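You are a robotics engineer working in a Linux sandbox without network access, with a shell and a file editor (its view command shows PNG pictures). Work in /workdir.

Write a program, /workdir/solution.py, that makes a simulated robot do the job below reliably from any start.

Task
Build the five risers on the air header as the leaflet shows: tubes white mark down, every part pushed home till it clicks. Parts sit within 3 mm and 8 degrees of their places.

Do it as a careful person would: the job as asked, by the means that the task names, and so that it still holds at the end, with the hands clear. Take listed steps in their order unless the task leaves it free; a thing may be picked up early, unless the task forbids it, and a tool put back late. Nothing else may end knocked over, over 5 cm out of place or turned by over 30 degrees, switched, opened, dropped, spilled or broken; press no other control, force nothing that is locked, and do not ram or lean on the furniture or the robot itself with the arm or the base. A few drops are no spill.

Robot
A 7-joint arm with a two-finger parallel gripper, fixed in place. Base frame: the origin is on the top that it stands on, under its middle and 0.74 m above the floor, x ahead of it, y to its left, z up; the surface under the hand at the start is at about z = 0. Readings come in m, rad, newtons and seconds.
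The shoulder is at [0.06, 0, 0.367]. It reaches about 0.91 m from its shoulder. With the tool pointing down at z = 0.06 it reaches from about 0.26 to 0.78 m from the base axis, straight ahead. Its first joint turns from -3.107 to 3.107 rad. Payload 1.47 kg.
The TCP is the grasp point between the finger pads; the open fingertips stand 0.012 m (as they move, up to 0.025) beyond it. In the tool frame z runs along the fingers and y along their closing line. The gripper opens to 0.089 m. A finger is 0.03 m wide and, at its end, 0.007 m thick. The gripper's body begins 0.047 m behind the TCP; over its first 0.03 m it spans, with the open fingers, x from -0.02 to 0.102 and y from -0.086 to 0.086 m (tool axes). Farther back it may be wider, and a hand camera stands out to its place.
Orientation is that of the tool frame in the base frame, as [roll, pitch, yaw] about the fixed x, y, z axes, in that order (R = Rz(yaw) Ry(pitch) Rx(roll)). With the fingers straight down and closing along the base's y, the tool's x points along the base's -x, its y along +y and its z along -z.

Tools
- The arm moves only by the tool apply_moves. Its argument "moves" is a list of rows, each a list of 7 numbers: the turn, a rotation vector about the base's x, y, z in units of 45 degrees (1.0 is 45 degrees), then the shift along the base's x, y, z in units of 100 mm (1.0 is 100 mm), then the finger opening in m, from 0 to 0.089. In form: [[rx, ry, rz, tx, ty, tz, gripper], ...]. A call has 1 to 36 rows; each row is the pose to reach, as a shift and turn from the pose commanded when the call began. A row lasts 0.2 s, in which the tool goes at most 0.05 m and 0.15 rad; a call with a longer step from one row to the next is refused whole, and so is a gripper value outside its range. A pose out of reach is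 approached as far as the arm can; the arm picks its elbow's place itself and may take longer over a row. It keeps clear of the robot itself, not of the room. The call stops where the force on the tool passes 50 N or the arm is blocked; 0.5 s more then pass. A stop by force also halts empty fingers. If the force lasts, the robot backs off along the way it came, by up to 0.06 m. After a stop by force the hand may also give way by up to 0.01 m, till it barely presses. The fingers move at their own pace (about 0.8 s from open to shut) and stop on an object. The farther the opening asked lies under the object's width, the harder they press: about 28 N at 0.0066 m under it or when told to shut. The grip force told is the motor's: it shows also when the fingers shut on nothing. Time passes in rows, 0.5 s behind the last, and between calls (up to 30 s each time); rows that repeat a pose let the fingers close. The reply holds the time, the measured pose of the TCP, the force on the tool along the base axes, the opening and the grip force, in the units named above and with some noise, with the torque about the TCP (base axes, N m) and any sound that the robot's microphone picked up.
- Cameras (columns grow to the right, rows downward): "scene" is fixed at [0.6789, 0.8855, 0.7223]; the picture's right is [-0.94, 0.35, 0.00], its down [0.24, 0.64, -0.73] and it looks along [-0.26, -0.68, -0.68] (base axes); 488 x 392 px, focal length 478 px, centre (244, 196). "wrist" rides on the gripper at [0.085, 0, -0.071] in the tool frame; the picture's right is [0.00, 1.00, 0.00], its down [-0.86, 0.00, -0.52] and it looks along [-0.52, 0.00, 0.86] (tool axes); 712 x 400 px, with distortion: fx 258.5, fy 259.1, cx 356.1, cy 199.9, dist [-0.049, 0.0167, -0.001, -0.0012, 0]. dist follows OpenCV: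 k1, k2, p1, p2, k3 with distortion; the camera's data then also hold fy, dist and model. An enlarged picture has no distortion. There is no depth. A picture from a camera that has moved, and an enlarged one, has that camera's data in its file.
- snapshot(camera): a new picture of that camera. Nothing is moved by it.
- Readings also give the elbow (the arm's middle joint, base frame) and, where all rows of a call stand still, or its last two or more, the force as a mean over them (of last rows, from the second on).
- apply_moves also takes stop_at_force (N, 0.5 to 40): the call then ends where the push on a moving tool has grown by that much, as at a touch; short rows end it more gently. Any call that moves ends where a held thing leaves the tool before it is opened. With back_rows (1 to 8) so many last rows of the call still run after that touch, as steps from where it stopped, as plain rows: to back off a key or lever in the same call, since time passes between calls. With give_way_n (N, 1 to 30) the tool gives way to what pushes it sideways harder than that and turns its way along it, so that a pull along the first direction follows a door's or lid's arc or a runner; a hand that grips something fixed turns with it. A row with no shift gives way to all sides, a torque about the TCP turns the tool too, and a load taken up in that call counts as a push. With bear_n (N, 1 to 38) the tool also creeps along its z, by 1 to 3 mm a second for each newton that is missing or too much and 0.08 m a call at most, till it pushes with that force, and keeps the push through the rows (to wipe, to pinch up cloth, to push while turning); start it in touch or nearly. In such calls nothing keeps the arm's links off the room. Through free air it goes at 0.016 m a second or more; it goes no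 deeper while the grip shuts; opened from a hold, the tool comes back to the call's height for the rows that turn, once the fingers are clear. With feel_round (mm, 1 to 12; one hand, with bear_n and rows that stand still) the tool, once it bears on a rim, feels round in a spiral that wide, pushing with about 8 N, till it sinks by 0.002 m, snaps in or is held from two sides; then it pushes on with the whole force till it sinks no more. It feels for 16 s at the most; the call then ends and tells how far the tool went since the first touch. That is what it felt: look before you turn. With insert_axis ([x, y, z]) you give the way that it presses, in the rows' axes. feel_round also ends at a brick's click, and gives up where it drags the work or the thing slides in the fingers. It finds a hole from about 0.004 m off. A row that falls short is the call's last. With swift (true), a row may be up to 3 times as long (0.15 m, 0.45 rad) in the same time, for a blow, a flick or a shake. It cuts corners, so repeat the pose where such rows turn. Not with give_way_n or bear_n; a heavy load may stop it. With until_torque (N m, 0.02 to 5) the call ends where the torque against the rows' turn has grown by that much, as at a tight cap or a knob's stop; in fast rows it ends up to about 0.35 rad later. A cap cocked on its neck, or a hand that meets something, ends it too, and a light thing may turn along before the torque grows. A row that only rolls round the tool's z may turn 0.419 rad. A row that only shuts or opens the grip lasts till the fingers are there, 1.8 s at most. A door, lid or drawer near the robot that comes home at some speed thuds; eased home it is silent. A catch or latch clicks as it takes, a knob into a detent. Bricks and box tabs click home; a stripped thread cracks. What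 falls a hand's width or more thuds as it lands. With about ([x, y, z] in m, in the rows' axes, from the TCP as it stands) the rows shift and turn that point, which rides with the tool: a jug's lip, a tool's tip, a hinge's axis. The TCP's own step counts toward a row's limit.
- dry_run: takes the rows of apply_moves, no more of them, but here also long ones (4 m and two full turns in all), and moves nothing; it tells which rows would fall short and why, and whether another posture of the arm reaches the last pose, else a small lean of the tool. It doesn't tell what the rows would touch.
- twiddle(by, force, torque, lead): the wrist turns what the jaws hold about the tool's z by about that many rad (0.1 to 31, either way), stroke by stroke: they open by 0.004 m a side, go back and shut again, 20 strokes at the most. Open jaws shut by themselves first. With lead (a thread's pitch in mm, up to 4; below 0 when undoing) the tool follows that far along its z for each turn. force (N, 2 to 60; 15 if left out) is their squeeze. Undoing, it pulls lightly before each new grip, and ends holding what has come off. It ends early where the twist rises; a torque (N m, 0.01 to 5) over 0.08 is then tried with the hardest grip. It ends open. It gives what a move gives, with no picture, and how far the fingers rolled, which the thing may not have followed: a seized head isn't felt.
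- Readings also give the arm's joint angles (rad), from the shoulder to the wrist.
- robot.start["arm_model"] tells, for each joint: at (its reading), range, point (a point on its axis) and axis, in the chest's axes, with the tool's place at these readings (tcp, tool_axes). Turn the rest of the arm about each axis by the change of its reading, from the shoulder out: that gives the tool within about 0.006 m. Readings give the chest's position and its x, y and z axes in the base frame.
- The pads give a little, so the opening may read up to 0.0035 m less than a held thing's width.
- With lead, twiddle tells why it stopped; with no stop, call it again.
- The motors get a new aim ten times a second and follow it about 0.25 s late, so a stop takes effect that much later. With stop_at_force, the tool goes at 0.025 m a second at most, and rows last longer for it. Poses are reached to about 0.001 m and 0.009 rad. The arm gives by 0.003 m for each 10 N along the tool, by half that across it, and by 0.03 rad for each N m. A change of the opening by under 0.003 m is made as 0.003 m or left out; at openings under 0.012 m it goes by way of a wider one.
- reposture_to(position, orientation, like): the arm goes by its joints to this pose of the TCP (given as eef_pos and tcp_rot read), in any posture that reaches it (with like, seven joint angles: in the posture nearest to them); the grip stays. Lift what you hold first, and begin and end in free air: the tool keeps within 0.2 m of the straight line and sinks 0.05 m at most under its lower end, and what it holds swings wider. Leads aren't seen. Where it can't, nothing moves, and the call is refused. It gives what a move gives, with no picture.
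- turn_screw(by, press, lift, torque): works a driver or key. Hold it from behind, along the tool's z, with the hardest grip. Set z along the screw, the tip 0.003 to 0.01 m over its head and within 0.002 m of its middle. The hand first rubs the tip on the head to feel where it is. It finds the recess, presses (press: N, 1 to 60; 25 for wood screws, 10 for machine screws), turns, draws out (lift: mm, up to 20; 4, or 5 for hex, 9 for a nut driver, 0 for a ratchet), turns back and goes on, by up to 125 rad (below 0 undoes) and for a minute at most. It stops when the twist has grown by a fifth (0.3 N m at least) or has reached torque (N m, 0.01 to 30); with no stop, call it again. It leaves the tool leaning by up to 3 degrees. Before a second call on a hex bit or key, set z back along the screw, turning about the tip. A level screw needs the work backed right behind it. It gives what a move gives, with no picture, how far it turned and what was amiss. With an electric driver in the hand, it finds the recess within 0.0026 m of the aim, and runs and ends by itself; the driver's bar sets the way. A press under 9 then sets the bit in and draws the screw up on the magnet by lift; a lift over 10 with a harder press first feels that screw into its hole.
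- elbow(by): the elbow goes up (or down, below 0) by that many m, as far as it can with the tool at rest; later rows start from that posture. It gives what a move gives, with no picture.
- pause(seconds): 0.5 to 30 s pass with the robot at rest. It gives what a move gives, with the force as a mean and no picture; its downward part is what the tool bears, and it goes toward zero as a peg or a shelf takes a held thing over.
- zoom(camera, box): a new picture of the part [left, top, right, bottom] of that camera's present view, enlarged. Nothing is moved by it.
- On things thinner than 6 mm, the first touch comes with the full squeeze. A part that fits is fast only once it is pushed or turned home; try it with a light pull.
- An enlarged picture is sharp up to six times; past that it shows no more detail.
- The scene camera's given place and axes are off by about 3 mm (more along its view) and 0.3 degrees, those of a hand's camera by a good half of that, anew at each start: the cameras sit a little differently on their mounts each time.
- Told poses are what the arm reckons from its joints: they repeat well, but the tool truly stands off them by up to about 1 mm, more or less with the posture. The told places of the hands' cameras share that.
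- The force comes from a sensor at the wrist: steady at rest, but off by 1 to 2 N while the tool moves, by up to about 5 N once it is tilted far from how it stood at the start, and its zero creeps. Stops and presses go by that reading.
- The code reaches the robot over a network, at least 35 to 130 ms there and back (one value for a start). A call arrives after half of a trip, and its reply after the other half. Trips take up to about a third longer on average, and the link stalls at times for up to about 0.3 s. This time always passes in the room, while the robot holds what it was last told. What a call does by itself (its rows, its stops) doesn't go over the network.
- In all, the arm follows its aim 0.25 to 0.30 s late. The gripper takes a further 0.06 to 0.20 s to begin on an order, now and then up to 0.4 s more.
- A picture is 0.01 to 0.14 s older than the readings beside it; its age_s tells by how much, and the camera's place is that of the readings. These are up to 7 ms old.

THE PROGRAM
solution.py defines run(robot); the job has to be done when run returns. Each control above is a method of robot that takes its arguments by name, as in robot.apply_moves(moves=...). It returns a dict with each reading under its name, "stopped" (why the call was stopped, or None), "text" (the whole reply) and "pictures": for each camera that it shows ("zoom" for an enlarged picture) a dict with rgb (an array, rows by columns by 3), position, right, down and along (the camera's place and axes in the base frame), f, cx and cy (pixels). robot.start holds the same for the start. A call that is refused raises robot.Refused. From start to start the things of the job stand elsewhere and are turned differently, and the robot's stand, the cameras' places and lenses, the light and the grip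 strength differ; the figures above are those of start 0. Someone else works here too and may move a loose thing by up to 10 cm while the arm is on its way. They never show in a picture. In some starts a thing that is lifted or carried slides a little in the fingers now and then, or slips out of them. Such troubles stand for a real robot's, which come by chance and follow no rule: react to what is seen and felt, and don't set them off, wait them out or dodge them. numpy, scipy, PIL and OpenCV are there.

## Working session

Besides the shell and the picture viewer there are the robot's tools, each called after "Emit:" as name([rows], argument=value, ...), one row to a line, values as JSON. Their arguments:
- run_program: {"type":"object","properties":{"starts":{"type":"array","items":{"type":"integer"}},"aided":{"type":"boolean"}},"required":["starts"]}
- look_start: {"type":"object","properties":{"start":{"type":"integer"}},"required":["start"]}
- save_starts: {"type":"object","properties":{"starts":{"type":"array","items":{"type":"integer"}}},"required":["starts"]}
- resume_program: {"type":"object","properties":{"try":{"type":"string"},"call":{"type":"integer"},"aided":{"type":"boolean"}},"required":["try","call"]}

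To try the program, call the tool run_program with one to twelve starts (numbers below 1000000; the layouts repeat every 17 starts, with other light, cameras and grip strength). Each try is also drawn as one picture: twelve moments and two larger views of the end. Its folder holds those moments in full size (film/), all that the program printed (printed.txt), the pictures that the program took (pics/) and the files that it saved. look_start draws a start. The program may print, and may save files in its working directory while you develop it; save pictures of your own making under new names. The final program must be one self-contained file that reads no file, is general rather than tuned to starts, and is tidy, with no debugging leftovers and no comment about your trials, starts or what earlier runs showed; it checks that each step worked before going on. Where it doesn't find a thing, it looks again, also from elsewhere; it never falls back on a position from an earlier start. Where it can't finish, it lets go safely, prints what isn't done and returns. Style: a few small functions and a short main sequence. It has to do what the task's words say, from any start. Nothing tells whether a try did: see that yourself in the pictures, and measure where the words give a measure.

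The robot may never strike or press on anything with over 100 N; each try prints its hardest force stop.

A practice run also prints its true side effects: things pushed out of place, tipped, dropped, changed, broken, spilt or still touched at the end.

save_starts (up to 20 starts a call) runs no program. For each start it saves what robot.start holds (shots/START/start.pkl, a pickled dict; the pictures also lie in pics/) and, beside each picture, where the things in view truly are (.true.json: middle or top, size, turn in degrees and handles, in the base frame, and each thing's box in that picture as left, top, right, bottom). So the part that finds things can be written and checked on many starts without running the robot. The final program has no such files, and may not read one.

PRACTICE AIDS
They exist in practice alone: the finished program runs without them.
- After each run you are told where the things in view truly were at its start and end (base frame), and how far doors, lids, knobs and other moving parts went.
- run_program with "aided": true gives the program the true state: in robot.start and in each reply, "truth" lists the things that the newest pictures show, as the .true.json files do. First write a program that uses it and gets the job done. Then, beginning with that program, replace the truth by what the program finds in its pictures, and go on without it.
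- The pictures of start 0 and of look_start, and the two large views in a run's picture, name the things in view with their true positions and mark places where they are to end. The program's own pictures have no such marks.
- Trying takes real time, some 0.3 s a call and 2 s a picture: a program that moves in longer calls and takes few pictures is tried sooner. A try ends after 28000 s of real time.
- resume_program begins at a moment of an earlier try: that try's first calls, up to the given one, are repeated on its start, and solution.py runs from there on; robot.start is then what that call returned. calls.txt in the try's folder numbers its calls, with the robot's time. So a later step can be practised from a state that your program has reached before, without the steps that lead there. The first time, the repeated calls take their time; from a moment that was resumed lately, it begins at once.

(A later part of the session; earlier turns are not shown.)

```bash
cd /workdir && cat src/10_geo.py src/20_arm.py src/30_things.py
```

```text
"""Builds the five risers of the leaflet on the air header.

The bench is found in the scene picture and measured with the wrist camera. Each part is then looked at,
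picked, checked in the hand, set on its riser and pressed until it clicks. Poses are 4 x 4 matrices in the
base frame; a part's own frame has its origin at the end that goes down and its z along its axis.
"""
import collections
import contextlib
import functools
import itertools
import warnings

import cv2
import numpy as np
from scipy.spatial.transform import Rotation

warnings.filterwarnings('ignore', 'Gimbal lock')
MM = 0.001
X, Y, Z = np.eye(3)
RANDOM = np.random.default_rng(0)


class Setback(Exception):
    """A step did not work; it may work after a new look."""


# ---------------------------------------------------------------- poses and solids

def unit(v):
    return v / (np.linalg.norm(v, axis=-1, keepdims=True) + 1e-12)


def shift(v):
    v = np.asarray(v, float)
    pose = np.tile(np.eye(4), v.shape[:-1] + (1, 1))
    pose[..., :3, 3] = v
    return pose


def turn(axis, angle):
    k = np.zeros((4, 4))
    k[:3, :3] = np.cross(np.eye(3), axis)
    angle = np.asarray(angle, float)[..., None, None]
    return np.eye(4) + np.sin(angle) * k + (1 - np.cos(angle)) * (k @ k)


def frame(origin, rotation):
    pose = shift(origin)
    pose[..., :3, :3] = rotation
    return pose


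def twist(v):
    """The pose for a shift v[:3] and a rotation vector v[3:]."""
    return frame(v[..., :3], Rotation.from_rotvec(v[..., 3:]).as_matrix())


def between(a, b):
    """Shift and rotation vector, in base axes, that take pose a to pose b."""
    rotation = b[..., :3, :3] @ np.swapaxes(a[..., :3, :3], -1, -2)
    return np.concatenate([b[..., :3, 3] - a[..., :3, 3], Rotation.from_matrix(rotation).as_rotvec()], -1)


def apply(pose, points):
    return points @ np.swapaxes(pose[..., :3, :3], -1, -2) + pose[..., None, :3, 3]


def circle(count):
    return np.arange(count) * 2 * np.pi / count


inv = np.linalg.inv
OTHER, BLUE, RED, GREEN, GOLD, DARK, PALE, UNSEEN = range(8)
STEEL, BORE, BRASS = 7, 8, 9
SOLID = np.dtype([('pose', float, (4, 4)), ('half', float, 3), ('round', bool), ('colour', int)])
NOTHING = np.zeros(0, SOLID)


def box(x0, x1, y0, y1, z0, z1):
    """A box from its bounds in mm."""
    low, high = MM * np.array([(x0, y0, z0), (x1, y1, z1)])
    return np.array([(shift((low + high) / 2), (high - low) / 2, False, OTHER)], SOLID)


def rod(z0, z1, radius, colour=OTHER, x=0, y=0):
    """A cylinder along z, in mm."""
    middle, half = MM * np.array([(x, y, (z0 + z1) / 2), (radius, radius, (z1 - z0) / 2)])
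    return np.array([(shift(middle), half, True, colour)], SOLID)


def join(*solids):
    return np.concatenate(solids)


def moved(pose, solids):
    solids = solids.copy()
    solids['pose'] = pose @ solids['pose']
    return solids


def local(solids, points, weight=1):
    """The x, y and z of n points (directions, with weight 0) in each of m solids' frames, as m x n arrays."""
    back = inv(solids['pose']).astype(np.float32)
    points = points.astype(np.float32).T
    return [back[:, i, :3] @ points + weight * back[:, i, 3:] for i in range(3)]


def distances(solids, points):
    """Signed distances from each solid (rows) to each point (columns)."""
    x, y, z = local(solids, points)
    half, is_round = solids['half'].astype(np.float32), solids['round'][:, None]
    a = np.where(is_round, np.sqrt(x * x + y * y), np.abs(x)) - half[:, 0:1]
    b = np.where(is_round, a * 0 - 1, np.abs(y) - half[:, 1:2])
    c = np.abs(z) - half[:, 2:3]
    outside = np.sqrt(sum(np.maximum(d, 0) ** 2 for d in (a, b, c)))
    return outside + np.minimum(np.maximum(np.maximum(a, b), c), 0)


def clearance(solids, poses, balls, horizon=0.03):
    """For each pose, the least gap between the solids and the balls (x, y, z, radius) that ride with it."""
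    middle = balls[:, :3].mean(0, keepdims=True)
    reach = (np.linalg.norm(balls[:, :3] - middle, axis=1) + balls[:, 3]).max()
    flat = poses.reshape(-1, 4, 4)
    gaps = np.full(len(flat), horizon)
    for i in range(0, len(flat), 100):
        near = distances(solids, apply(flat[i:i + 100], middle)[:, 0]) < reach + horizon
        which = i + np.flatnonzero(near.any(0))
        if len(which):
            gap = distances(solids[near.any(1)], apply(flat[which], balls[:, :3]).reshape(-1, 3)).min(0)
            gaps[which] = np.minimum(horizon, (gap.reshape(len(which), -1) - balls[:, 3]).min(1))
    return gaps.reshape(poses.shape[:-2])


def cast(rods, eyes, rays):
    """Range to, and colour of, the first cylinder that each ray meets."""
    (x, y, z), (u, v, w) = local(rods, eyes), local(rods, rays, 0)
    radius, half = rods['half'].astype(np.float32).T[::2, :, None]
    flat = u * u + v * v + 1e-12
    middle = -(x * u + y * v) / flat
    room = (radius ** 2 - (x + middle * u) ** 2 - (y + middle * v) ** 2) / flat
    width, w = np.sqrt(np.maximum(room, 0)), np.where(np.abs(w) < 1e-6, np.float32(1e-6), w)
    enter = np.maximum(middle - width, -z / w - half / np.abs(w))
    leave = np.minimum(middle + width, -z / w + half / np.abs(w))
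    enter[(room < 0) | (enter > leave)] = np.inf
    depth = enter.min(0)
    return depth, np.where(np.isfinite(depth), rods['colour'][enter.argmin(0)], OTHER)


def hull_points(solids):
    """Points round both ends of each solid."""
    ring = np.c_[np.cos(circle(16)), np.sin(circle(16))]
    square = ring / np.abs(ring).max(1, keepdims=True)
    ends = [np.r_[np.c_[shape, -np.ones(16)], np.c_[shape, np.ones(16)]] for shape in (square, ring)]
    return apply(solids['pose'], np.array(ends)[solids['round'].astype(int)] * solids['half'][:, None])


# ---------------------------------------------------------------- the arm's shape and kinematics

SHOULDER, UPPER_ARM = np.array([0.06, 0, 0.367]), np.array([0.0525, 0, 0.293])
FOREARM, WRIST = np.array([-0.0775, 0, 0.3425]), np.array([-0.076, 0, 0.2468])
FULL_STRETCH, HALF_TURN = 0.646, turn(Z, np.pi)
LOW = np.array([-2.9, -1.9, -2.9, 0.6, -2.85, -1.4, -2.85])
HIGH = np.array([2.9, 1.9, 2.9, 2.9, 2.85, 2.4, 2.85])
LINK_BALLS = [(link, MM * np.array(balls)) for link, balls in {
    1: [(0, 0, 180, 50)],
    2: [(-52, 0, -100, 50), (-30, 55, -70, 44), (0, 55, 0, 48), (0, 10, 0, 50), (0, -30, 0, 50)],
    3: [(0, -70, 0, 48), (-35, -68, 42, 44), (-70, -65, 85, 44), (-77, 0, 105, 48), (-77, 0, 150, 46)],
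    4: [(0, 0, -150, 44), (0, -28, -118, 40), (0, -55, -85, 38), (0, -55, -42, 40), (0, -55, 0, 42)],
    5: [(0, -15, 0, 44), (0, 40, 0, 44), (-38, 32, 0, 42), (-76, 25, 0, 42), (-76, 0, -5, 45), (-76, 0, 30, 45),
        (-76, 0, 62, 45), (-76, 0, 92, 45)]}.items()]
STAND = join(box(-140, 139, -130, 213, 65, 101), rod(0, 66, 113), rod(100, 425, 62, x=60),
             rod(100, 1400, 35, x=-90, y=170))
PAD_LENGTH, PAD_HALF_WIDTH, FULL_OPENING = 0.038, 0.0155, 0.089


def fingertip(opening):
    """How far the fingertips stand beyond the TCP."""
    return np.sqrt(0.055 ** 2 - (opening / 2 - 0.009) ** 2) - 0.030


def finger_balls(opening):
    """Balls that fill both fingers up to their knuckles."""
    finger = [(x, y, 0, 0) for x in (-15.5, 0, 15.5) for y in (0, 7)]
    finger += [(x, 3.5, -3.5, 3.5) for x in (-12, -6, 0, 6, 12)]
    finger += [(x, 3.5, z, 3.5) for x in (-12, 12) for z in (-10, -17, -25, -34)]
    finger += [(x, 7, z, 7) for x in (-6, 6) for z in (-14, -23, -32)]
    finger += [(x, 9, -44, 9) for x in (-7, 7)]
    finger = MM * np.array(finger) + (0, opening / 2, fingertip(opening), 0)
    return np.r_[finger, finger * (1, -1, 1, 1)]


def hand_shape(opening):
    """Boxes round what the wrist camera sees of the hand."""
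    near, tip = opening / 2 / MM, fingertip(opening) / MM
    finger = join(box(-16, 16, near, near + 14, tip - 40, tip), box(-16, 16, near - 6, near + 20, tip - 54, tip - 36),
                  box(-14, 14, 20, near + 42, -60, tip - 45))
    return join(finger, moved(HALF_TURN, finger), box(-24, 24, -52, 52, -70, -46))


def palm_balls(opening):
    """Balls that fill the finger linkage, the gripper's body and the camera."""
    wide = np.interp(opening, (0.012, 0.030, 0.089), (58, 65, 86))
    side = [(0, wide - 10, z, 13) for z in (-50, -68)] + [(0, (wide + opening / MM / 2) / 2, -35, 13)]
    side += [(x, y, -56, 12) for x in (-13, 14) for y in (0, 21, 42)] + [(0, 0, -56, 12), (0, 22, -56, 12)]
    side += [(0, y, -80, 29) for y in (0, 28)] + [(x, 24, z, 31) for x in (-12, 3) for z in (-112, -138)]
    side += [(-48, 8, z, 18) for z in (-87, -108)]
    side += [(91, 0, -84, 23), (68, 0, -97, 12), (48, 0, -108, 12)]
    side = MM * np.array(side)
    return np.unique(np.r_[side, side * (1, -1, 1, 1)], axis=0)


def links(q):
    """Frames of the six links and of the tool, for joint angles q[..., 7]."""
    frames, pose = [], shift(SHOULDER)
    for joint, offset in enumerate((0 * Z, 0 * Z, UPPER_ARM, 0 * Z, 0 * Z, 0 * Z, 0 * Z)):
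        before = {4: FOREARM, 6: WRIST}.get(joint, 0 * Z)
        pose = pose @ shift(before) @ turn((Z, Y)[joint % 2], q[..., joint]) @ shift(offset)
        frames.append(pose)
    return frames[:6] + [pose @ HALF_TURN]


def jacobian(frames):
    tool = frames[6][..., :3, 3]
    pivots = [frames[i][..., :3, 3] for i in (0, 1, 1, 3, 4, 5, 6)]
    axes = [frames[i][..., :3, (2, 1)[i % 2]] for i in range(7)]
    return np.stack([np.concatenate([np.cross(a, tool - p), a], -1) for a, p in zip(axes, pivots)], -1)


def allowed(q):
    return ((q > LOW) & (q < HIGH)).all(-1)


def postures(pose, count=40):
    """Joint angles that reach a tool pose, one set for each of many angles of the last joint."""
    def about(axis, angle):
        return turn(axis, angle)[..., :3, :3]

    def within(rotation, v):
        return np.einsum('nji,nj->ni', rotation, v)

    q7, branch = np.repeat(np.linspace(LOW[6], HIGH[6], count), 2), np.tile([1, -1], count)
    hand = (pose @ HALF_TURN)[:3, :3] @ about(Z, -q7)
    span = pose[:3, 3] - hand @ WRIST - SHOULDER
    bend = ((span ** 2).sum(1) - UPPER_ARM @ UPPER_ARM - FOREARM @ FOREARM) / 2
    with np.errstate(invalid='ignore'):
        q4 = np.arccos(unit(UPPER_ARM) @ unit(FOREARM)) + np.arccos(bend / np.linalg.norm(UPPER_ARM) / np.linalg.norm(FOREARM))
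        seen4, seen6 = about(Y, -q4) @ UPPER_ARM + FOREARM, within(hand, span)
        q6 = branch * np.arccos(seen4[:, 2] / np.hypot(seen6[:, 0], seen6[:, 2])) - np.arctan2(seen6[:, 0], seen6[:, 2])
    q6 = (q6 + np.pi) % (2 * np.pi) - np.pi
    wrist = hand @ about(Y, -q6)
    seen5 = within(wrist, span)
    q5 = np.arctan2(-seen5[:, 1] / seen4[:, 0], seen5[:, 0] / seen4[:, 0])
    arm = wrist @ about(Z, -q5) @ about(Y, -q4)
    q = [np.c_[np.arctan2(s * arm[:, 1, 2], s * arm[:, 0, 2]), s * np.arccos(np.clip(arm[:, 2, 2], -1, 1)),
               np.arctan2(s * arm[:, 2, 1], -s * arm[:, 2, 0]), q4, q5, q6, q7] for s in (1, -1)]
    q = np.concatenate(q)
    return q[allowed(q)]


def follow(q, pose):
    """Where the joints go when the tool moves straight to a nearby pose; NaN where they can't follow."""
    start = q
    for _ in range(4):
        frames = links(q)
        j, error = jacobian(frames), between(frames[6], pose)
        jt = np.swapaxes(j, -1, -2)
        q = q + (jt @ np.linalg.solve(j @ jt + 1e-5 * np.eye(6), error[..., None]))[..., 0]
    good = (np.abs(error).max(-1) < 0.002) & (np.abs(q - start).max(-1) < 0.6) & allowed(q)
    return q, good


def self_clearance(frames):
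    """Least gap between the hand and the upper arm."""
    hand = apply(frames[6], MM * np.array([(0, 0, -20), (0, 0, -100), (70, 0, -85)]))
    upper = apply(frames[1], MM * np.array([(0, 50, 0), (0, 30, 120), (0, 0, 200), (50, 0, 290)]))
    return np.linalg.norm(hand[..., None, :] - upper[..., None, :, :], axis=-1).min((-1, -2)) - 0.13


def arm_clearance(solids, frames, shape=LINK_BALLS):
    """Least gap between the solids and the balls that ride with each link."""
    return np.min([clearance(solids, frames[link], balls) for link, balls in shape], 0)


def hand_clearance(solids, poses, opening):
    return np.minimum(clearance(solids, poses, finger_balls(opening)), clearance(solids, poses, palm_balls(opening)) - 0.003)


def awkwardness(q):
    """A cost that prefers a high elbow, a bent wrist and joints away from their limits."""
    near_limit = np.maximum(0, 0.5 - np.minimum(q - LOW, HIGH - q)).sum(-1)
    elbow = links(q)[2][..., 2, 3]
    return (4 * (0.66 - elbow) + 2 * near_limit + 0.5 * np.clip(0.4 - q[..., 5], 0, 1)
            + 0.6 * np.maximum(0, np.abs(q[..., 0]) - 1.5) + 1.5 * np.clip(-q[..., 1] - 0.5, 0, 1))


def reach(solids, path, now):
    """The best joint angles for each of a few nearby tool poses, and their cost; None if there are none."""
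    q = postures(path[0])
    track = [q]
    for pose in path[1:]:
        if len(q):
            q, good = follow(track[-1], pose)
            track = [earlier[good] for earlier in track + [q]]
            q = track[-1]
    if not len(q):
        return None
    track = np.stack(track, 1)
    gap = np.minimum(arm_clearance(solids, links(track)), self_clearance(links(track))).clip(max=0.03).min(1)
    cost = awkwardness(track).max(1) + 0.12 * np.abs(track[:, 0] - now).sum(1) + 30 * (0.03 - gap)
    best = np.argmin(np.where(gap > 0.008, cost, np.inf))
    return (track[best], cost[best]) if gap[best] > 0.008 else None


def gap_gauge(solids, shape, ends):
    """A function of joint angles that gives the gaps to groups of solids, sorted by how near they are at a path's ends."""
    nearest = np.min([(distances(solids, apply(links(q)[link], balls[:, :3])) - balls[:, 3]).min(1)
                      for q in ends for link, balls in shape], 0)
    ranks = np.digitize(nearest, (-0.004, 0.002, 0.01, 0.025))

    def gaps(q):
        frames = links(q)
        return np.stack([self_clearance(frames)] + [arm_clearance(solids[ranks == rank], frames, shape) for rank in set(ranks)], -1)

    return gaps


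def route(solids, shape, start, goal):
    """Corners of a joint-space path that keeps clear of the solids: straight if possible, else from two random trees."""
    ends = np.array([start, goal])
    gaps = gap_gauge(solids, shape, ends)
    least = np.minimum(gaps(ends) - 0.001, 0.7 * gaps(ends))

    def free_part(a, b):
        """The farthest point towards b that can be reached from a; a gap that is narrow at an end must widen from there."""
        q = np.linspace(a, b, 2 + int(np.linalg.norm(b - a) / 0.035))
        from_ends = np.linalg.norm(q[:, None] - ends, axis=-1, keepdims=True)
        needed = np.minimum(0.02, (least + from_ends * np.maximum(0.02, -5 * least)).min(1))
        for i in range(0, len(q), 24):
            blocked = np.flatnonzero((gaps(q[i:i + 24]) < needed[i:i + 24]).any(1))
            if len(blocked):
                return q[max(0, i + blocked[0] - 3)]
        return b

    def is_free(a, b):
        return np.array_equal(free_part(a, b), b)

    def grow(tree, target):
        branch = min(tree, key=lambda nodes: np.linalg.norm(nodes[-1] - target))
        tree.append(branch + [free_part(branch[-1], target)])
        return tree[-1][-1]

    if is_free(start, goal):
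        return [start, goal]
    trees = [[start]], [[goal]]
    for attempt in range(500):
        near = start + RANDOM.random() * (goal - start) + RANDOM.normal(size=7) * min(1, 0.25 + 0.01 * attempt)
        near[1] *= RANDOM.uniform(0.3, 1)
        reached = grow(trees[attempt % 2], np.clip(near, LOW, HIGH))
        if np.array_equal(grow(trees[1 - attempt % 2], reached), reached):
            nodes, path, i = trees[0][-1] + trees[1][-1][-2::-1], [start], 0
            while i < len(nodes) - 1:
                i = next(k for k in range(len(nodes) - 1, i, -1) if k == i + 1 or is_free(nodes[i], nodes[k]))
                path.append(nodes[i])
            return path
    raise Setback('no free way for the arm')


# ---------------------------------------------------------------- the workplace and the parts

def collar(length=None):
    """The blue push-in end of a fitting: its lower one, or the upper one of a fitting of that length."""
    end = join(rod(0.6, 2.4, 10.25, BLUE), rod(0, 3, 9.65, BLUE), rod(-0.02, 1, 6.3, BORE), rod(3, 5, 9.3, STEEL))
    return end if length is None else moved(shift(length * MM * Z) @ turn(X, np.pi), end)


def tube(length):
    return join(rod(0.8, 16, 6.35, BLUE), rod(16, 18, 6.35, PALE), rod(18, length - 0.8, 6.35, BLUE),
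                rod(0, length, 5.6, BLUE), rod(-0.02, length + 0.02, 4.2, BORE))


def sideways(height, *rods):
    """Rods that stand out to the front of a fitting."""
    return moved(shift(height * MM * Z) @ turn(X, np.pi / 2), join(*rods))


class Kind:
    """A kind of part, in mm.

    grips are the round stretches (from, to, width) that the fingers may hold, sink is how far the part overlaps
    the one below, lean the tilt of its axis when it lies, mark the height of a white mark that tells its ends
    apart, and beacons the colours and heights by which it is first noticed.
    """

    def __init__(self, name, length, body, grips, handle=NOTHING, sink=16, lean=90, mark=None, beacons=((BLUE, 1.5),)):
        self.name, self.body, self.grips, self.handle, self.beacons = name, body, MM * np.array(grips), handle, beacons
        self.length, self.sink, self.lean, self.mark = length * MM, sink * MM, np.radians(lean), mark and mark * MM
        self.radius = body['half'][:, 0].max()
        self.rods, self.hull = join(body, handle), join(rod(0, length, self.radius / MM), handle)
        self.middle = shift(self.length / 2 * Z)
        self.end_for_end = self.middle @ turn(Y, np.pi) @ inv(self.middle)

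    def resting(self, headings):
        """Poses on the level z = 0, in three groups: lying at these headings, upright and upside down."""
        groups = turn(Z, headings) @ turn(Y, -self.lean), turn(Y, [0]), turn(Y, [np.pi])
        return [shift(-apply(poses[0], hull_points(self.body))[..., 2].min() * Z) @ poses for poses in groups]


class Part:
    """A part is racked, resting, held, seated on its riser, or fast."""

    def __init__(self, kind, pose, state='resting'):
        self.kind, self.pose, self.state = kind, pose, state

    @property
    def rods(self):
        return moved(self.pose, self.kind.rods)

    @property
    def middle(self):
        return (self.pose @ self.kind.middle)[:3, 3]

    def distance(self, other):
        return np.linalg.norm(self.middle - other.middle)

    def skin(self, pose):
        """Balls of no size all over the part, in the frame of a pose."""
        hull = hull_points(moved(inv(pose) @ self.pose, self.kind.hull))
        points = np.linspace(hull[:, :16:2], hull[:, 16::2], 4).reshape(-1, 3)
        return np.c_[points, np.zeros(len(points))]


KINDS = {kind.name: kind for kind in (
    Kind('short tube', 52, tube(52), [(0, 52, 12.7)], mark=17, beacons=((BLUE, 10), (BLUE, 26))),
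    Kind('long tube', 78, tube(78), [(0, 78, 12.7)], mark=17, beacons=((BLUE, 10), (BLUE, 39))),
    Kind('green valve', 50, join(collar(), rod(5, 19, 10.4, STEEL), rod(19, 31, 10.4, GREEN), rod(31, 45, 10.4, STEEL),
                                 collar(50)), [(1, 49, 20.8)], mark=23),
    Kind('red valve', 56, join(collar(), rod(5, 51, 10.4, DARK), collar(56)), [(1, 55, 20.8)],
         join(sideways(28, rod(5, 13, 7.5, DARK), rod(13, 15, 7, RED)), rod(14, 42, 3.2, RED, y=-17.7),
              rod(14, 42, 3.2, RED, y=-19.7))),
    Kind('white valve', 50, join(collar(), rod(5, 45, 10.4, PALE), collar(50)), [(1, 49, 20.8)],
         sideways(25, rod(5, 14, 5, BRASS), rod(16.3, 22.7, 6.9, BRASS))),
    Kind('coupler', 60, join(collar(), rod(5, 21.5, 10.4, STEEL), rod(21.5, 35, 8.8, STEEL), rod(35, 57, 9.7, STEEL),
                             rod(57, 60, 9.2, RED), rod(59, 60.02, 6, BORE)), [(35, 57, 19.4), (1, 21.5, 20.8)],
         beacons=((BLUE, 1.5), (RED, 58.5))),
    Kind('end cap', 26, join(collar(), rod(5, 26, 10.4, DARK)), [(1, 26, 20.8)]),
    Kind('silencer', 52, join(collar(), rod(5, 21, 10.4, DARK), rod(21, 31, 9.1, GOLD), rod(31, 41, 8.4, GOLD),
                              rod(41, 50, 7.7, GOLD), rod(50, 52, 6.4, GOLD)), [(1, 21, 20.8)], lean=95),
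    Kind('gauge', 44, join(collar(), rod(5, 26, 10.4, STEEL), rod(26, 44, 21, DARK), rod(43, 44.02, 19, PALE)),
         [(26, 44, 42), (1, 26, 20.8)], lean=67, beacons=((BLUE, 1.5), (PALE, 44))),
    Kind('dust plug', 19, join(rod(0, 9, 5.4, GOLD), rod(9, 19, 8.7, GOLD)), [(9, 19, 17.4)], sink=9,
         beacons=((GOLD, 12),)))}
RISERS = [('short tube', 'green valve', 'short tube', 'gauge'),
          ('long tube', 'red valve', 'short tube', 'coupler', 'dust plug'),
          ('long tube', 'end cap'),
          ('long tube', 'red valve', 'short tube', 'coupler', 'dust plug'),
          ('short tube', 'white valve', 'short tube', 'silencer')]

PORTS = [shift((x, 0, 0.052)) for x in (-0.14, -0.07, 0, 0.07, 0.14)]
RACK = [(kind, shift((x, y, 0.005))) for kind, y in (('short tube', -0.03), ('short tube', 0.015), ('long tube', 0.06))
        for x in (-0.2215, -0.2615, -0.3015)]
SEATED, NEARLY_HOME = shift(0.0015 * Z), shift(0.003 * Z)
PORT = Kind('port', 5, collar(5), [])
RACK_TOP = join(*[moved(slot, rod(-5, 11, 20)) for _, slot in RACK])
PORT_COLLARS = join(*[moved(port, collar(0)) for port in PORTS])
HEADER = join(box(-165, 165, -15, 15, 0, 32), box(-196, 174, -9, 9, 7, 25), box(100, 120, -40, 40, 0, 12),
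              box(-120, -100, -40, 40, 0, 12),
              *[moved(port, join(rod(-20, -3, 12.5), rod(-3, 0, 10.3))) for port in PORTS])
BOARDS = join(box(-322, -200, -50, 80, 0, 16), box(195, 384, -43, 97, 0, 10))
PEGS = join(*[rod(10, 20.5, 11 if x < 300 and y < 0 else 6, x=x, y=y)
              for x in (208.5, 262.5, 316.5, 370.5) for y in (-27.5, 27.5, 82.5) if (x, y) != (262.5, 27.5)])
TABLE = box(-1500, 1500, -1500, 1500, -200, 0)
WORKTOP = box(-600, 800, -320, 500, -100, 100)
ROOM = join(box(440, 630, -50, 105, 0, 25), box(560, 940, 220, 420, 0, 350), box(800, 950, -60, 80, 0, 150),
            box(-190, 1500, 420, 600, 280, 360), box(-1500, 1500, 510, 700, 0, 2000), box(-1200, -950, -1500, 1500, 0, 2000),
            box(-700, -450, -650, -380, 0, 120))
CARD = turn(X, -np.pi / 6)
LEAFLET = join(moved(CARD, box(-218, 218, -6, 10, 0, 314)), box(-218, 218, 0, 200, 0, 4), box(-218, 218, 150, 205, 0, 265))
```

```bash
cd /workdir && cat src/40_robot.py src/50_view.py src/55_fit.py
```

```text
# ---------------------------------------------------------------- moving the robot

class Arm:
    """The robot's controls, with poses as matrices."""

    def __init__(self, robot):
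        self.robot, self.clicks, self.opening, self.load = robot, 0, FULL_OPENING, None
        self.note(robot.start)
        pictures = robot.start['pictures']
        self.sizes = {camera: np.array(picture['rgb'].shape[1::-1]) for camera, picture in pictures.items()}
        self.focal = pictures['wrist']['f']
        self.camera = inv(self.pose) @ camera_pose(pictures['wrist'])

    def note(self, reply):
        """Takes in a reply; the part in the hand, if any, moves along."""
        pose = frame(reply['eef_pos'], Rotation.from_euler('xyz', reply['tcp_rot']).as_matrix())
        if self.load:
            self.load.pose = pose @ inv(self.pose) @ self.load.pose
        self.reply, self.q, self.pose = reply, np.array(reply['joint angles']), pose
        self.clicks += any('heard' in line and 'snap' in line for line in reply['text'].splitlines())
        if self.load and (reply['opening'] < 0.005 or 'left the tool' in (reply['stopped'] or '')):
            self.load = None
            raise Setback('the part slipped out of the fingers')
        return reply

    def nudge(self, step, rest=0, pace=0.04, **options):
        """Shifts and turns the tool by step, in rows of at most pace, and rests there for some rows."""
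        count = int(np.ceil(max(1e-6, np.linalg.norm(step[:3]) / pace, np.linalg.norm(step[3:]) / 0.14)))
        shares = np.minimum(1, np.arange(1, count + rest + 1) / count)
        rows = [[*(share * step[3:] * 4 / np.pi).tolist(), *(share * step[:3] * 10).tolist(), float(self.opening)]
                for share in shares]
        return self.note(self.robot.apply_moves(moves=rows, **options))

    def move(self, pose, **options):
        return self.nudge(between(self.pose, pose), **options)

    def grip(self, opening):
        self.opening = min(opening, FULL_OPENING)
        return self.nudge(np.zeros(6))['opening']

    def force(self):
        return np.array(self.nudge(np.zeros(6), rest=1)['mean force'])

    def swing(self, q, pose):
        angles = Rotation.from_matrix(pose[:3, :3]).as_euler('xyz')
        reply = self.note(self.robot.reposture_to(position=pose[:3, 3].tolist(), orientation=angles.tolist(), like=q.tolist()))
        if reply['stopped']:
            raise Setback(reply['stopped'])

    def trace(self, corners, pose):
        """Follows a joint-space path in short swings; False if the arm refuses or strays from it."""
        for a, b in zip(corners, corners[1:]):
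            done, stride = 0, 1 / max(1, np.ceil(np.abs(b - a).max() / 0.6))
            while done < 1:
                for share in np.minimum(1, done + stride * np.array([1.0001, 0.5, 0.25, 1.3])):
                    q = a + share * (b - a)
                    try:
                        self.swing(q, pose if b is corners[-1] and share == 1 else links(q)[6])
                        break
                    except self.robot.Refused:
                        continue
                else:
                    return False
                done = share
                if np.abs(self.q - q).max() > 0.15:
                    return False
        return True

    def travel(self, solids, q, pose):
        """Takes the arm and its load round the solids to a posture, and lets it come to rest."""
        opening = self.reply['opening']
        shape = LINK_BALLS + [(6, finger_balls(opening)), (6, palm_balls(opening) + (0, 0, 0, 0.003))]
        shape += [(6, self.load.skin(self.pose))] if self.load else []
        for _ in range(4):
            if self.trace(route(solids, shape, self.q, q), pose) or np.abs(between(self.pose, pose)).max() < 0.004:
                return self.nudge(np.zeros(6))
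        raise Setback('the arm would not take the way planned')

    def picture(self, camera, middle, zoom):
        """An enlarged picture round a point, given as shares of the camera's width and height."""
        half = 0.5 / zoom
        middle = np.clip(middle, half, 1 - half)
        bounds = np.r_[middle - half, middle + half] * np.tile(self.sizes[camera] - 0.01, 2)
        picture = self.robot.zoom(camera=camera, box=np.maximum(bounds, 0).tolist())['pictures']['zoom']
        view = View(picture, self.pose @ self.camera if camera == 'wrist' else camera_pose(picture))
        view.explain(moved(self.pose, hand_shape(self.reply['opening'])), 0)
        return view

    def close_up(self, point, width):
        """A wrist picture that spans about width at a point."""
        x, y, z = apply(inv(self.pose @ self.camera), point[None])[0]
        size = self.sizes['wrist']
        zoom = np.clip(size[1] * z / self.focal / width, 1, 6)
        return self.picture('wrist', 0.5 + self.focal * np.array([x, y]) / z / size, zoom)

    def panorama(self):
        """All that the wrist camera sees, in four enlarged pictures."""
        return [self.picture('wrist', np.array(middle), 2) for middle in itertools.product((0.25, 0.75), repeat=2)]

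    def overlook(self, solids, point, distance, lean, earlier=()):
        """Takes the wrist camera to look at a point, turned as differently from earlier tool poses as is easy."""
        poses = np.array([shift(point) @ turn(Z, side) @ turn(Y, tilt) @ turn(Z, roll - side) @ turn(X, np.pi)
                          @ shift(-distance * Z) @ inv(self.camera)
                          for tilt in (lean, lean + 0.35) for side in circle(8) for roll in circle(8)])
        eyes = (poses @ self.camera)[:, :3, 3]
        sight = shift(point + np.linspace(0.3, 1, 12)[:, None, None] * (eyes - point))
        poses = poses[(clearance(solids, sight, np.zeros((1, 4))).min(0) > 0.012)
                      & (hand_clearance(solids, poses, self.opening) > 0.02)]
        options = []
        for pose in poses[RANDOM.permutation(len(poses))]:
            found = reach(solids, [pose], self.q)
            if found:
                novelty = min([1.6] + [np.linalg.norm(between(other, pose)[3:]) for other in earlier])
                aslant = np.linalg.norm((pose @ self.camera)[:2, 2])
                options.append((found[1] - 1.5 * novelty + 2 * aslant, found[0][0], pose))
            if len(options) == 40:
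                break
        if not options:
            raise Setback('no place to look from')
        self.travel(solids, *min(options, key=lambda option: option[0])[1:])


# ---------------------------------------------------------------- pictures

def camera_pose(picture):
    axes = Rotation.from_matrix(np.c_[picture['right'], picture['down'], picture['along']])
    return frame(picture['position'], axes.as_matrix())


def colour_labels(rgb):
    """The colour class of each pixel; the wooden table is OTHER."""
    red, green, blue = np.moveaxis(np.log(rgb + 8), -1, 0)
    warm, yellow, light = red - green, green - blue, rgb.max(-1)
    dim = light / np.clip(np.percentile(light[::4, ::4], 80), 120, 255)
    tests = {BLUE: (warm + yellow < -0.3) & (yellow < 0.08), GREEN: (warm < -0.2) & (yellow > 0.08),
             RED: (warm > 0.45) & (yellow < 0.1 + 0.25 * warm), GOLD: (yellow > 0.59) & (warm < 0.5) & (light > 50),
             DARK: dim < np.where(warm + yellow < 0.35, 0.48, 0.25), PALE: warm + yellow < 0.25}
    return np.select(list(tests.values()), list(tests), OTHER).astype(np.uint8)


class View:
    """A picture without distortion, and where it was taken from."""

    def __init__(self, picture, pose):
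        self.pose, self.focal, self.centre = pose, picture['f'], np.array([picture['cx'], picture['cy']]) - 0.5
        self.smooth = cv2.GaussianBlur(picture['rgb'].astype(np.float32), (0, 0), 0.7)
        self.labels = colour_labels(self.smooth)
        self.unexplained = self.labels.copy()

    @property
    def eye(self):
        return self.pose[:3, 3]

    def project(self, points):
        seen = (points - self.eye) @ self.pose[:3, :3]
        return self.centre + self.focal * seen[..., :2] / np.maximum(seen[..., 2:], 1e-3)

    def rays(self, pixels):
        flat = (pixels - self.centre) / self.focal
        return unit(np.concatenate([flat, np.ones_like(flat[..., :1])], -1)) @ self.pose[:3, :3].T

    def label_at(self, pixels, labels=None):
        labels = self.labels if labels is None else labels
        u, v = np.moveaxis(np.rint(pixels).astype(int), -1, 0)
        inside = (u >= 0) & (v >= 0) & (u < labels.shape[1]) & (v < labels.shape[0])
        return np.where(inside, labels[v * inside, u * inside], UNSEEN)

    def shows(self, point):
        pixel, size = self.project(point), np.array(self.labels.shape[::-1])
        return (np.abs(pixel - size / 2) < size / 2 + 0.02 * self.focal / np.linalg.norm(point - self.eye)).all()

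    def explain(self, solids, margin):
        """Marks what the solids, grown by a margin, cover in the picture as known."""
        solids = solids.copy()
        solids['half'] += margin
        for points in hull_points(solids):
            points = np.linspace(points[:16], points[16:], 12).reshape(-1, 3)
            points = points[(points - self.eye) @ self.pose[:3, 2] > 0.02]
            if len(points) > 2:
                cv2.fillConvexPoly(self.unexplained, cv2.convexHull(np.rint(self.project(points)).astype(np.int32)), UNSEEN)

    def on_level(self, pixels, height):
        rays = self.rays(pixels)
        return self.eye + rays * (height - self.eye[2]) / np.minimum(rays[..., 2:], -0.05)


# ---------------------------------------------------------------- finding the bench and the leaflet

def on_table(spots):
    """Poses for rows of x, y and heading."""
    return shift(spots * (1, 1, 0)) @ turn(Z, spots[..., 2])


def match(view, marks, spots):
    """The place on the table, near one of the spots, where marks (point, colour, weight) fit best, and how well."""
    points, colours, weights = (np.array(column) for column in zip(*marks))

    def score(tried):
        return (view.label_at(view.project(apply(on_table(tried), points))) == colours) @ weights / weights.clip(0).sum()

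    best = spots[np.concatenate([score(some) for some in np.array_split(spots, 1 + len(spots) // 5000)]).argmax()]
    for spread in (1, 0.7, 0.5):
        tried = best + spread * RANDOM.normal(size=(1500, 3)) * (0.004, 0.004, 0.02)
        scores = score(tried)
        best = tried[np.argsort(-scores)[:30]].mean(0)
    return on_table(best), scores.max()


def find_bench(view):
    """The header's frame, from the pattern of its blue ports and the tubes in the rack."""
    rim = 0.008 * np.c_[np.cos(circle(4)), np.sin(circle(4)), np.zeros(4)]
    marks = [(point, BLUE, 1) for port in PORTS for point in apply(port, rim - 0.001 * Z)]
    marks += [(port[:3, 3] + side * 0.03 * X, BLUE, -2) for port in PORTS for side in (-1, 1)]
    marks += [(slot[:3, 3] + height * Z, BLUE, 1) for _, slot in RACK for height in (0.028, 0.046)]
    blue = np.argwhere(view.labels == BLUE)[::3, ::-1]
    middles = view.on_level(blue, 0.05)[:, :2]
    spots = [(x, y, heading) for x, y in middles[np.linalg.norm(middles, axis=1) < 1] for heading in circle(180)]
    return match(view, marks, np.array(spots + [(0, 0, 0)]))


def find_leaflet(view, bench):
    """The frame of the leaflet's lower edge, from the risers drawn on it."""
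    tall = {BLUE: (72, 90, 107, 168, 183), DARK: (123, 152), GOLD: (251,), PALE: (283,)}
    columns = [{BLUE: (70, 82, 133, 145), DARK: (182,), PALE: (215, 260)}, tall, {BLUE: (67, 85, 102), DARK: (122,), PALE: (145, 240)},
               tall, {BLUE: (70, 82, 135, 149), DARK: (164,), GOLD: (186,), PALE: (220, 260)}]
    marks = [(apply(CARD, MM * np.array([(81.5 * i - 185.5 + side, 0, z)]))[0], colour, 1)
             for i, column in enumerate(columns) for colour in column for z in column[colour] for side in [2.5 * (-1) ** z]]
    spots = np.mgrid[-0.3:0.2:0.006, 0.04:0.42:0.006, -0.6:0.6:0.04].reshape(3, -1).T
    spots = np.c_[apply(bench, spots * (1, 1, 0))[:, :2], spots[:, 2] + np.arctan2(bench[1, 0], bench[0, 0])]
    return match(view, marks, spots)


# ---------------------------------------------------------------- fitting models to edges

# How well a surface of a colour (rows) goes with a pixel's class (columns).
#                    OTHER BLUE RED GREEN GOLD DARK PALE UNSEEN
MATCHES = np.array([[1.0, 0.2, 0.3, 0.3, 0.3, 0.8, 0.7, 0],      # OTHER
                    [0.0, 1.0, 0.0, 0.0, 0.0, 0.1, 0.1, 0],      # BLUE
                    [0.1, 0.0, 1.0, 0.0, 0.0, 0.1, 0.0, 0],      # RED
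                    [0.0, 0.0, 0.0, 1.0, 0.0, 0.1, 0.4, 0],      # GREEN
                    [0.3, 0.0, 0.0, 0.0, 1.0, 0.1, 0.1, 0],      # GOLD
                    [0.1, 0.1, 0.4, 0.0, 0.0, 1.0, 0.3, 0],      # DARK
                    [0.3, 0.0, 0.0, 0.0, 0.3, 0.1, 1.0, 0],      # PALE
                    [0.45, 0.1, 0.0, 0.0, 0.2, 0.35, 1.0, 0],    # STEEL
                    [0.1, 0.8, 0.6, 0.0, 0.0, 1.0, 0.3, 0],      # BORE
                    [0.7, 0.0, 0.0, 0.0, 1.0, 0.4, 0.4, 0]])     # BRASS


def contours(rods, eye):
    """Points on the cylinders' rims and flanks, the direction of the contour there, and a weight."""
    radius, half = rods['half'][:, :1], rods['half'][:, 2:]
    x, y, _ = local(rods, eye[None])
    aside = np.arccos(np.minimum(1, radius / (np.hypot(x, y) + 1e-9)))
    flanks = np.repeat(np.arctan2(y, x) + aside * (1, -1), 8, axis=1)
    angles = np.c_[np.tile(circle(32), (len(rods), 2)), flanks]
    heights = half * np.r_[np.repeat((-1, 1), 32), np.tile(np.linspace(-0.8, 0.8, 8), 2)]
    on_rim = np.arange(80) < 64
    points = np.stack([radius * np.cos(angles), radius * np.sin(angles), heights], -1)
    along = np.stack([-np.sin(angles) * on_rim, np.cos(angles) * on_rim, 0 * angles + ~on_rim], -1)
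    weights = np.minimum(1, np.where(on_rim, radius * 100, half * 150))
    points, ahead = apply(rods['pose'], points), apply(rods['pose'], points + 1e-4 * along)
    return points.reshape(-1, 3), ahead.reshape(-1, 3), weights.ravel()


def edges(view, rods, span, others=NOTHING):
    """Looks for the edges of the rods, which stand among others, within span.

    Returns points, the ways across, how far off each edge lies, its weight, and how clearly it shows.
    """
    points, ahead, weights = contours(rods, view.eye)
    pixels, depth = view.project(points), (points - view.eye) @ view.pose[:3, 2]
    across = unit(view.project(ahead) - pixels)[:, ::-1] * (1, -1)
    scale = view.focal / max(0.03, np.median(depth))
    (near_a, side_a), (near_b, side_b) = (cast(join(rods, others), view.eye[None], view.rays(pixels + way * scale * across))
                                          for way in (-0.00025, 0.00025))
    shown = ((side_a != side_b) & (np.maximum(side_a, side_b) != BORE)
             & (np.minimum(near_a, near_b) > np.linalg.norm(points - view.eye, axis=1) - 0.0025)
             & (view.label_at(pixels, view.unexplained) != UNSEEN) & (depth > 0.03))
    points, weights, pixels, depth, across, side_a, side_b = (
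        values[shown] for values in (points, weights, pixels, depth, across, side_a, side_b))
    if not len(points):
        return points, points, weights, weights, weights
    gap, limit = int(np.clip(0.0007 * scale, 2, 5)), int(span * scale) + 2
    steps = np.arange(-limit - gap, limit + gap + 1)
    lines = (pixels[:, None] + steps[:, None] * across[:, None]).astype(np.float32)
    profile = cv2.remap(view.smooth, lines, None, cv2.INTER_LINEAR, borderMode=cv2.BORDER_REPLICATE)
    slope = np.linalg.norm(np.gradient(profile, axis=1), axis=-1)
    before, here, after = (slope[:, gap + i:len(steps) - gap + i] for i in (-1, 0, 1))
    labels = view.label_at(lines)
    label_a, label_b = labels[:, :-2 * gap], labels[:, 2 * gap:]
    alike = (label_a == label_b) & (np.maximum(side_a, side_b) != BRASS)[:, None]
    merit = (np.sqrt(np.minimum(1, here / 20)) * (here >= before) * (here > after) * np.where(alike, 0.25, 1)
             * MATCHES[side_a[:, None], label_a] * MATCHES[side_b[:, None], label_b] * (1 - 0.4 * np.abs(steps[gap:-gap]) / limit))
    best = np.arange(len(points)), merit.argmax(1)
    fine = 0.5 * (after[best] - before[best]) / np.maximum(2 * here[best] - before[best] - after[best], 1e-3)
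    offsets = (best[1] - limit + fine.clip(-0.5, 0.5)) * depth / view.focal
    ways = np.c_[across, -(across * (pixels - view.centre)).sum(1) / view.focal] @ view.pose[:3, :3].T
    trust = merit[best] ** 2 / (1 + (offsets / max(0.3 * span, 0.4 / scale)) ** 2)
    return points, ways, offsets, weights * min(1, scale / 4000), trust


def all_edges(views, rods, span, others):
    return [np.concatenate(column) for column in zip(*[edges(view, rods, span, others) for view in views])]


def support(views, rods, others):
    """How much of the rods' outline is found in the views, and how much should be."""
    *_, weights, trust = all_edges(views, rods, 0.0012, others)
    return weights @ np.sqrt(trust), weights.sum()


def levers(points, ways, pose):
    """How the edges shift with a twist of a pose, in its own axes."""
    return np.c_[ways @ pose[:3, :3], np.cross(points - pose[:3, 3], ways) @ pose[:3, :3]]


def solve(rows, offsets, weights, drift, leeway):
    """A weighted least-squares step; leeway says how far each unknown may stray from its first guess."""
    hold = (0.0004 / np.asarray(leeway)) ** 2
    return np.linalg.solve(rows.T * weights @ rows + np.diag(hold), rows.T @ (weights * offsets) - hold * drift)


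def displaced(kind, pose, step, axes):
    """The pose after a shift and a turn about the part's middle, both given on the axes."""
    middle = frame((pose @ kind.middle)[:3, 3], axes)
    return middle @ twist(step) @ inv(middle) @ pose


def fit(views, kind, pose, play, axes=np.eye(3), others=NOTHING, drift=np.zeros(6)):
    """The pose at which a part's edges lie on those in the views, and its drift from the pose given.

    play says how far the part may shift and turn on the axes; the search begins at the drift given.
    """
    for span in (4, 4, 3, 2, 1.5, 1, 0.7):
        tried = displaced(kind, pose, drift, axes)
        points, ways, offsets, weights, trust = all_edges(views, moved(tried, kind.rods), span * MM, others)
        rows = levers(points, ways, frame((tried @ kind.middle)[:3, 3], axes))
        drift = drift + solve(rows, offsets, weights * trust, drift, play)
    return displaced(kind, pose, drift, axes), drift


def best_fit(views, kind, pose, play, axes, others):
    """The best of several fits that begin at different places, and the share of its outline that is found."""
    wide = 3 * np.diag(play)[np.array(play) > np.repeat((0.001, 0.03), 3)]
    options = []
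    for first in np.r_[np.zeros((1, 6)), wide, -wide]:
        fitted, drift = fit(views, kind, pose, play, axes, others, first)
        found, expected = support(views, moved(fitted, kind.rods), others)
        options.append((fitted, (found + 1) / (expected + 4), np.linalg.norm(drift / play)))
    return max(options, key=lambda option: option[1] - 0.02 * option[2])[:2]


def calibrate(shots, bench, camera):
    """The bench's pose and the camera's place on the tool, from pairs of a tool pose and a view of the ports."""
    drift, leeway = np.zeros(12), (0.02, 0.02, 0.0004, 1e-5, 1e-5, 0.05, 0.0012, 0.0012, 0.002, 0.003, 0.003, 0.003)
    for span in (5, 5, 4, 3, 2, 1.5, 1, 1):
        found = []
        for tool, view in shots:
            view.pose = tool @ camera
            points, ways, offsets, weights, trust = edges(view, moved(bench, PORT_COLLARS), span * MM)
            found.append((np.c_[levers(points, ways, bench), -levers(points, ways, view.pose)], offsets, weights * trust))
        rows, offsets, weights = (np.concatenate(column) for column in zip(*found))
        step = solve(rows, offsets, weights / 12, drift, leeway)
        bench, camera, drift = bench @ twist(step[:6]), camera @ twist(step[6:]), drift + step
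    return bench, camera, weights.sum()
```

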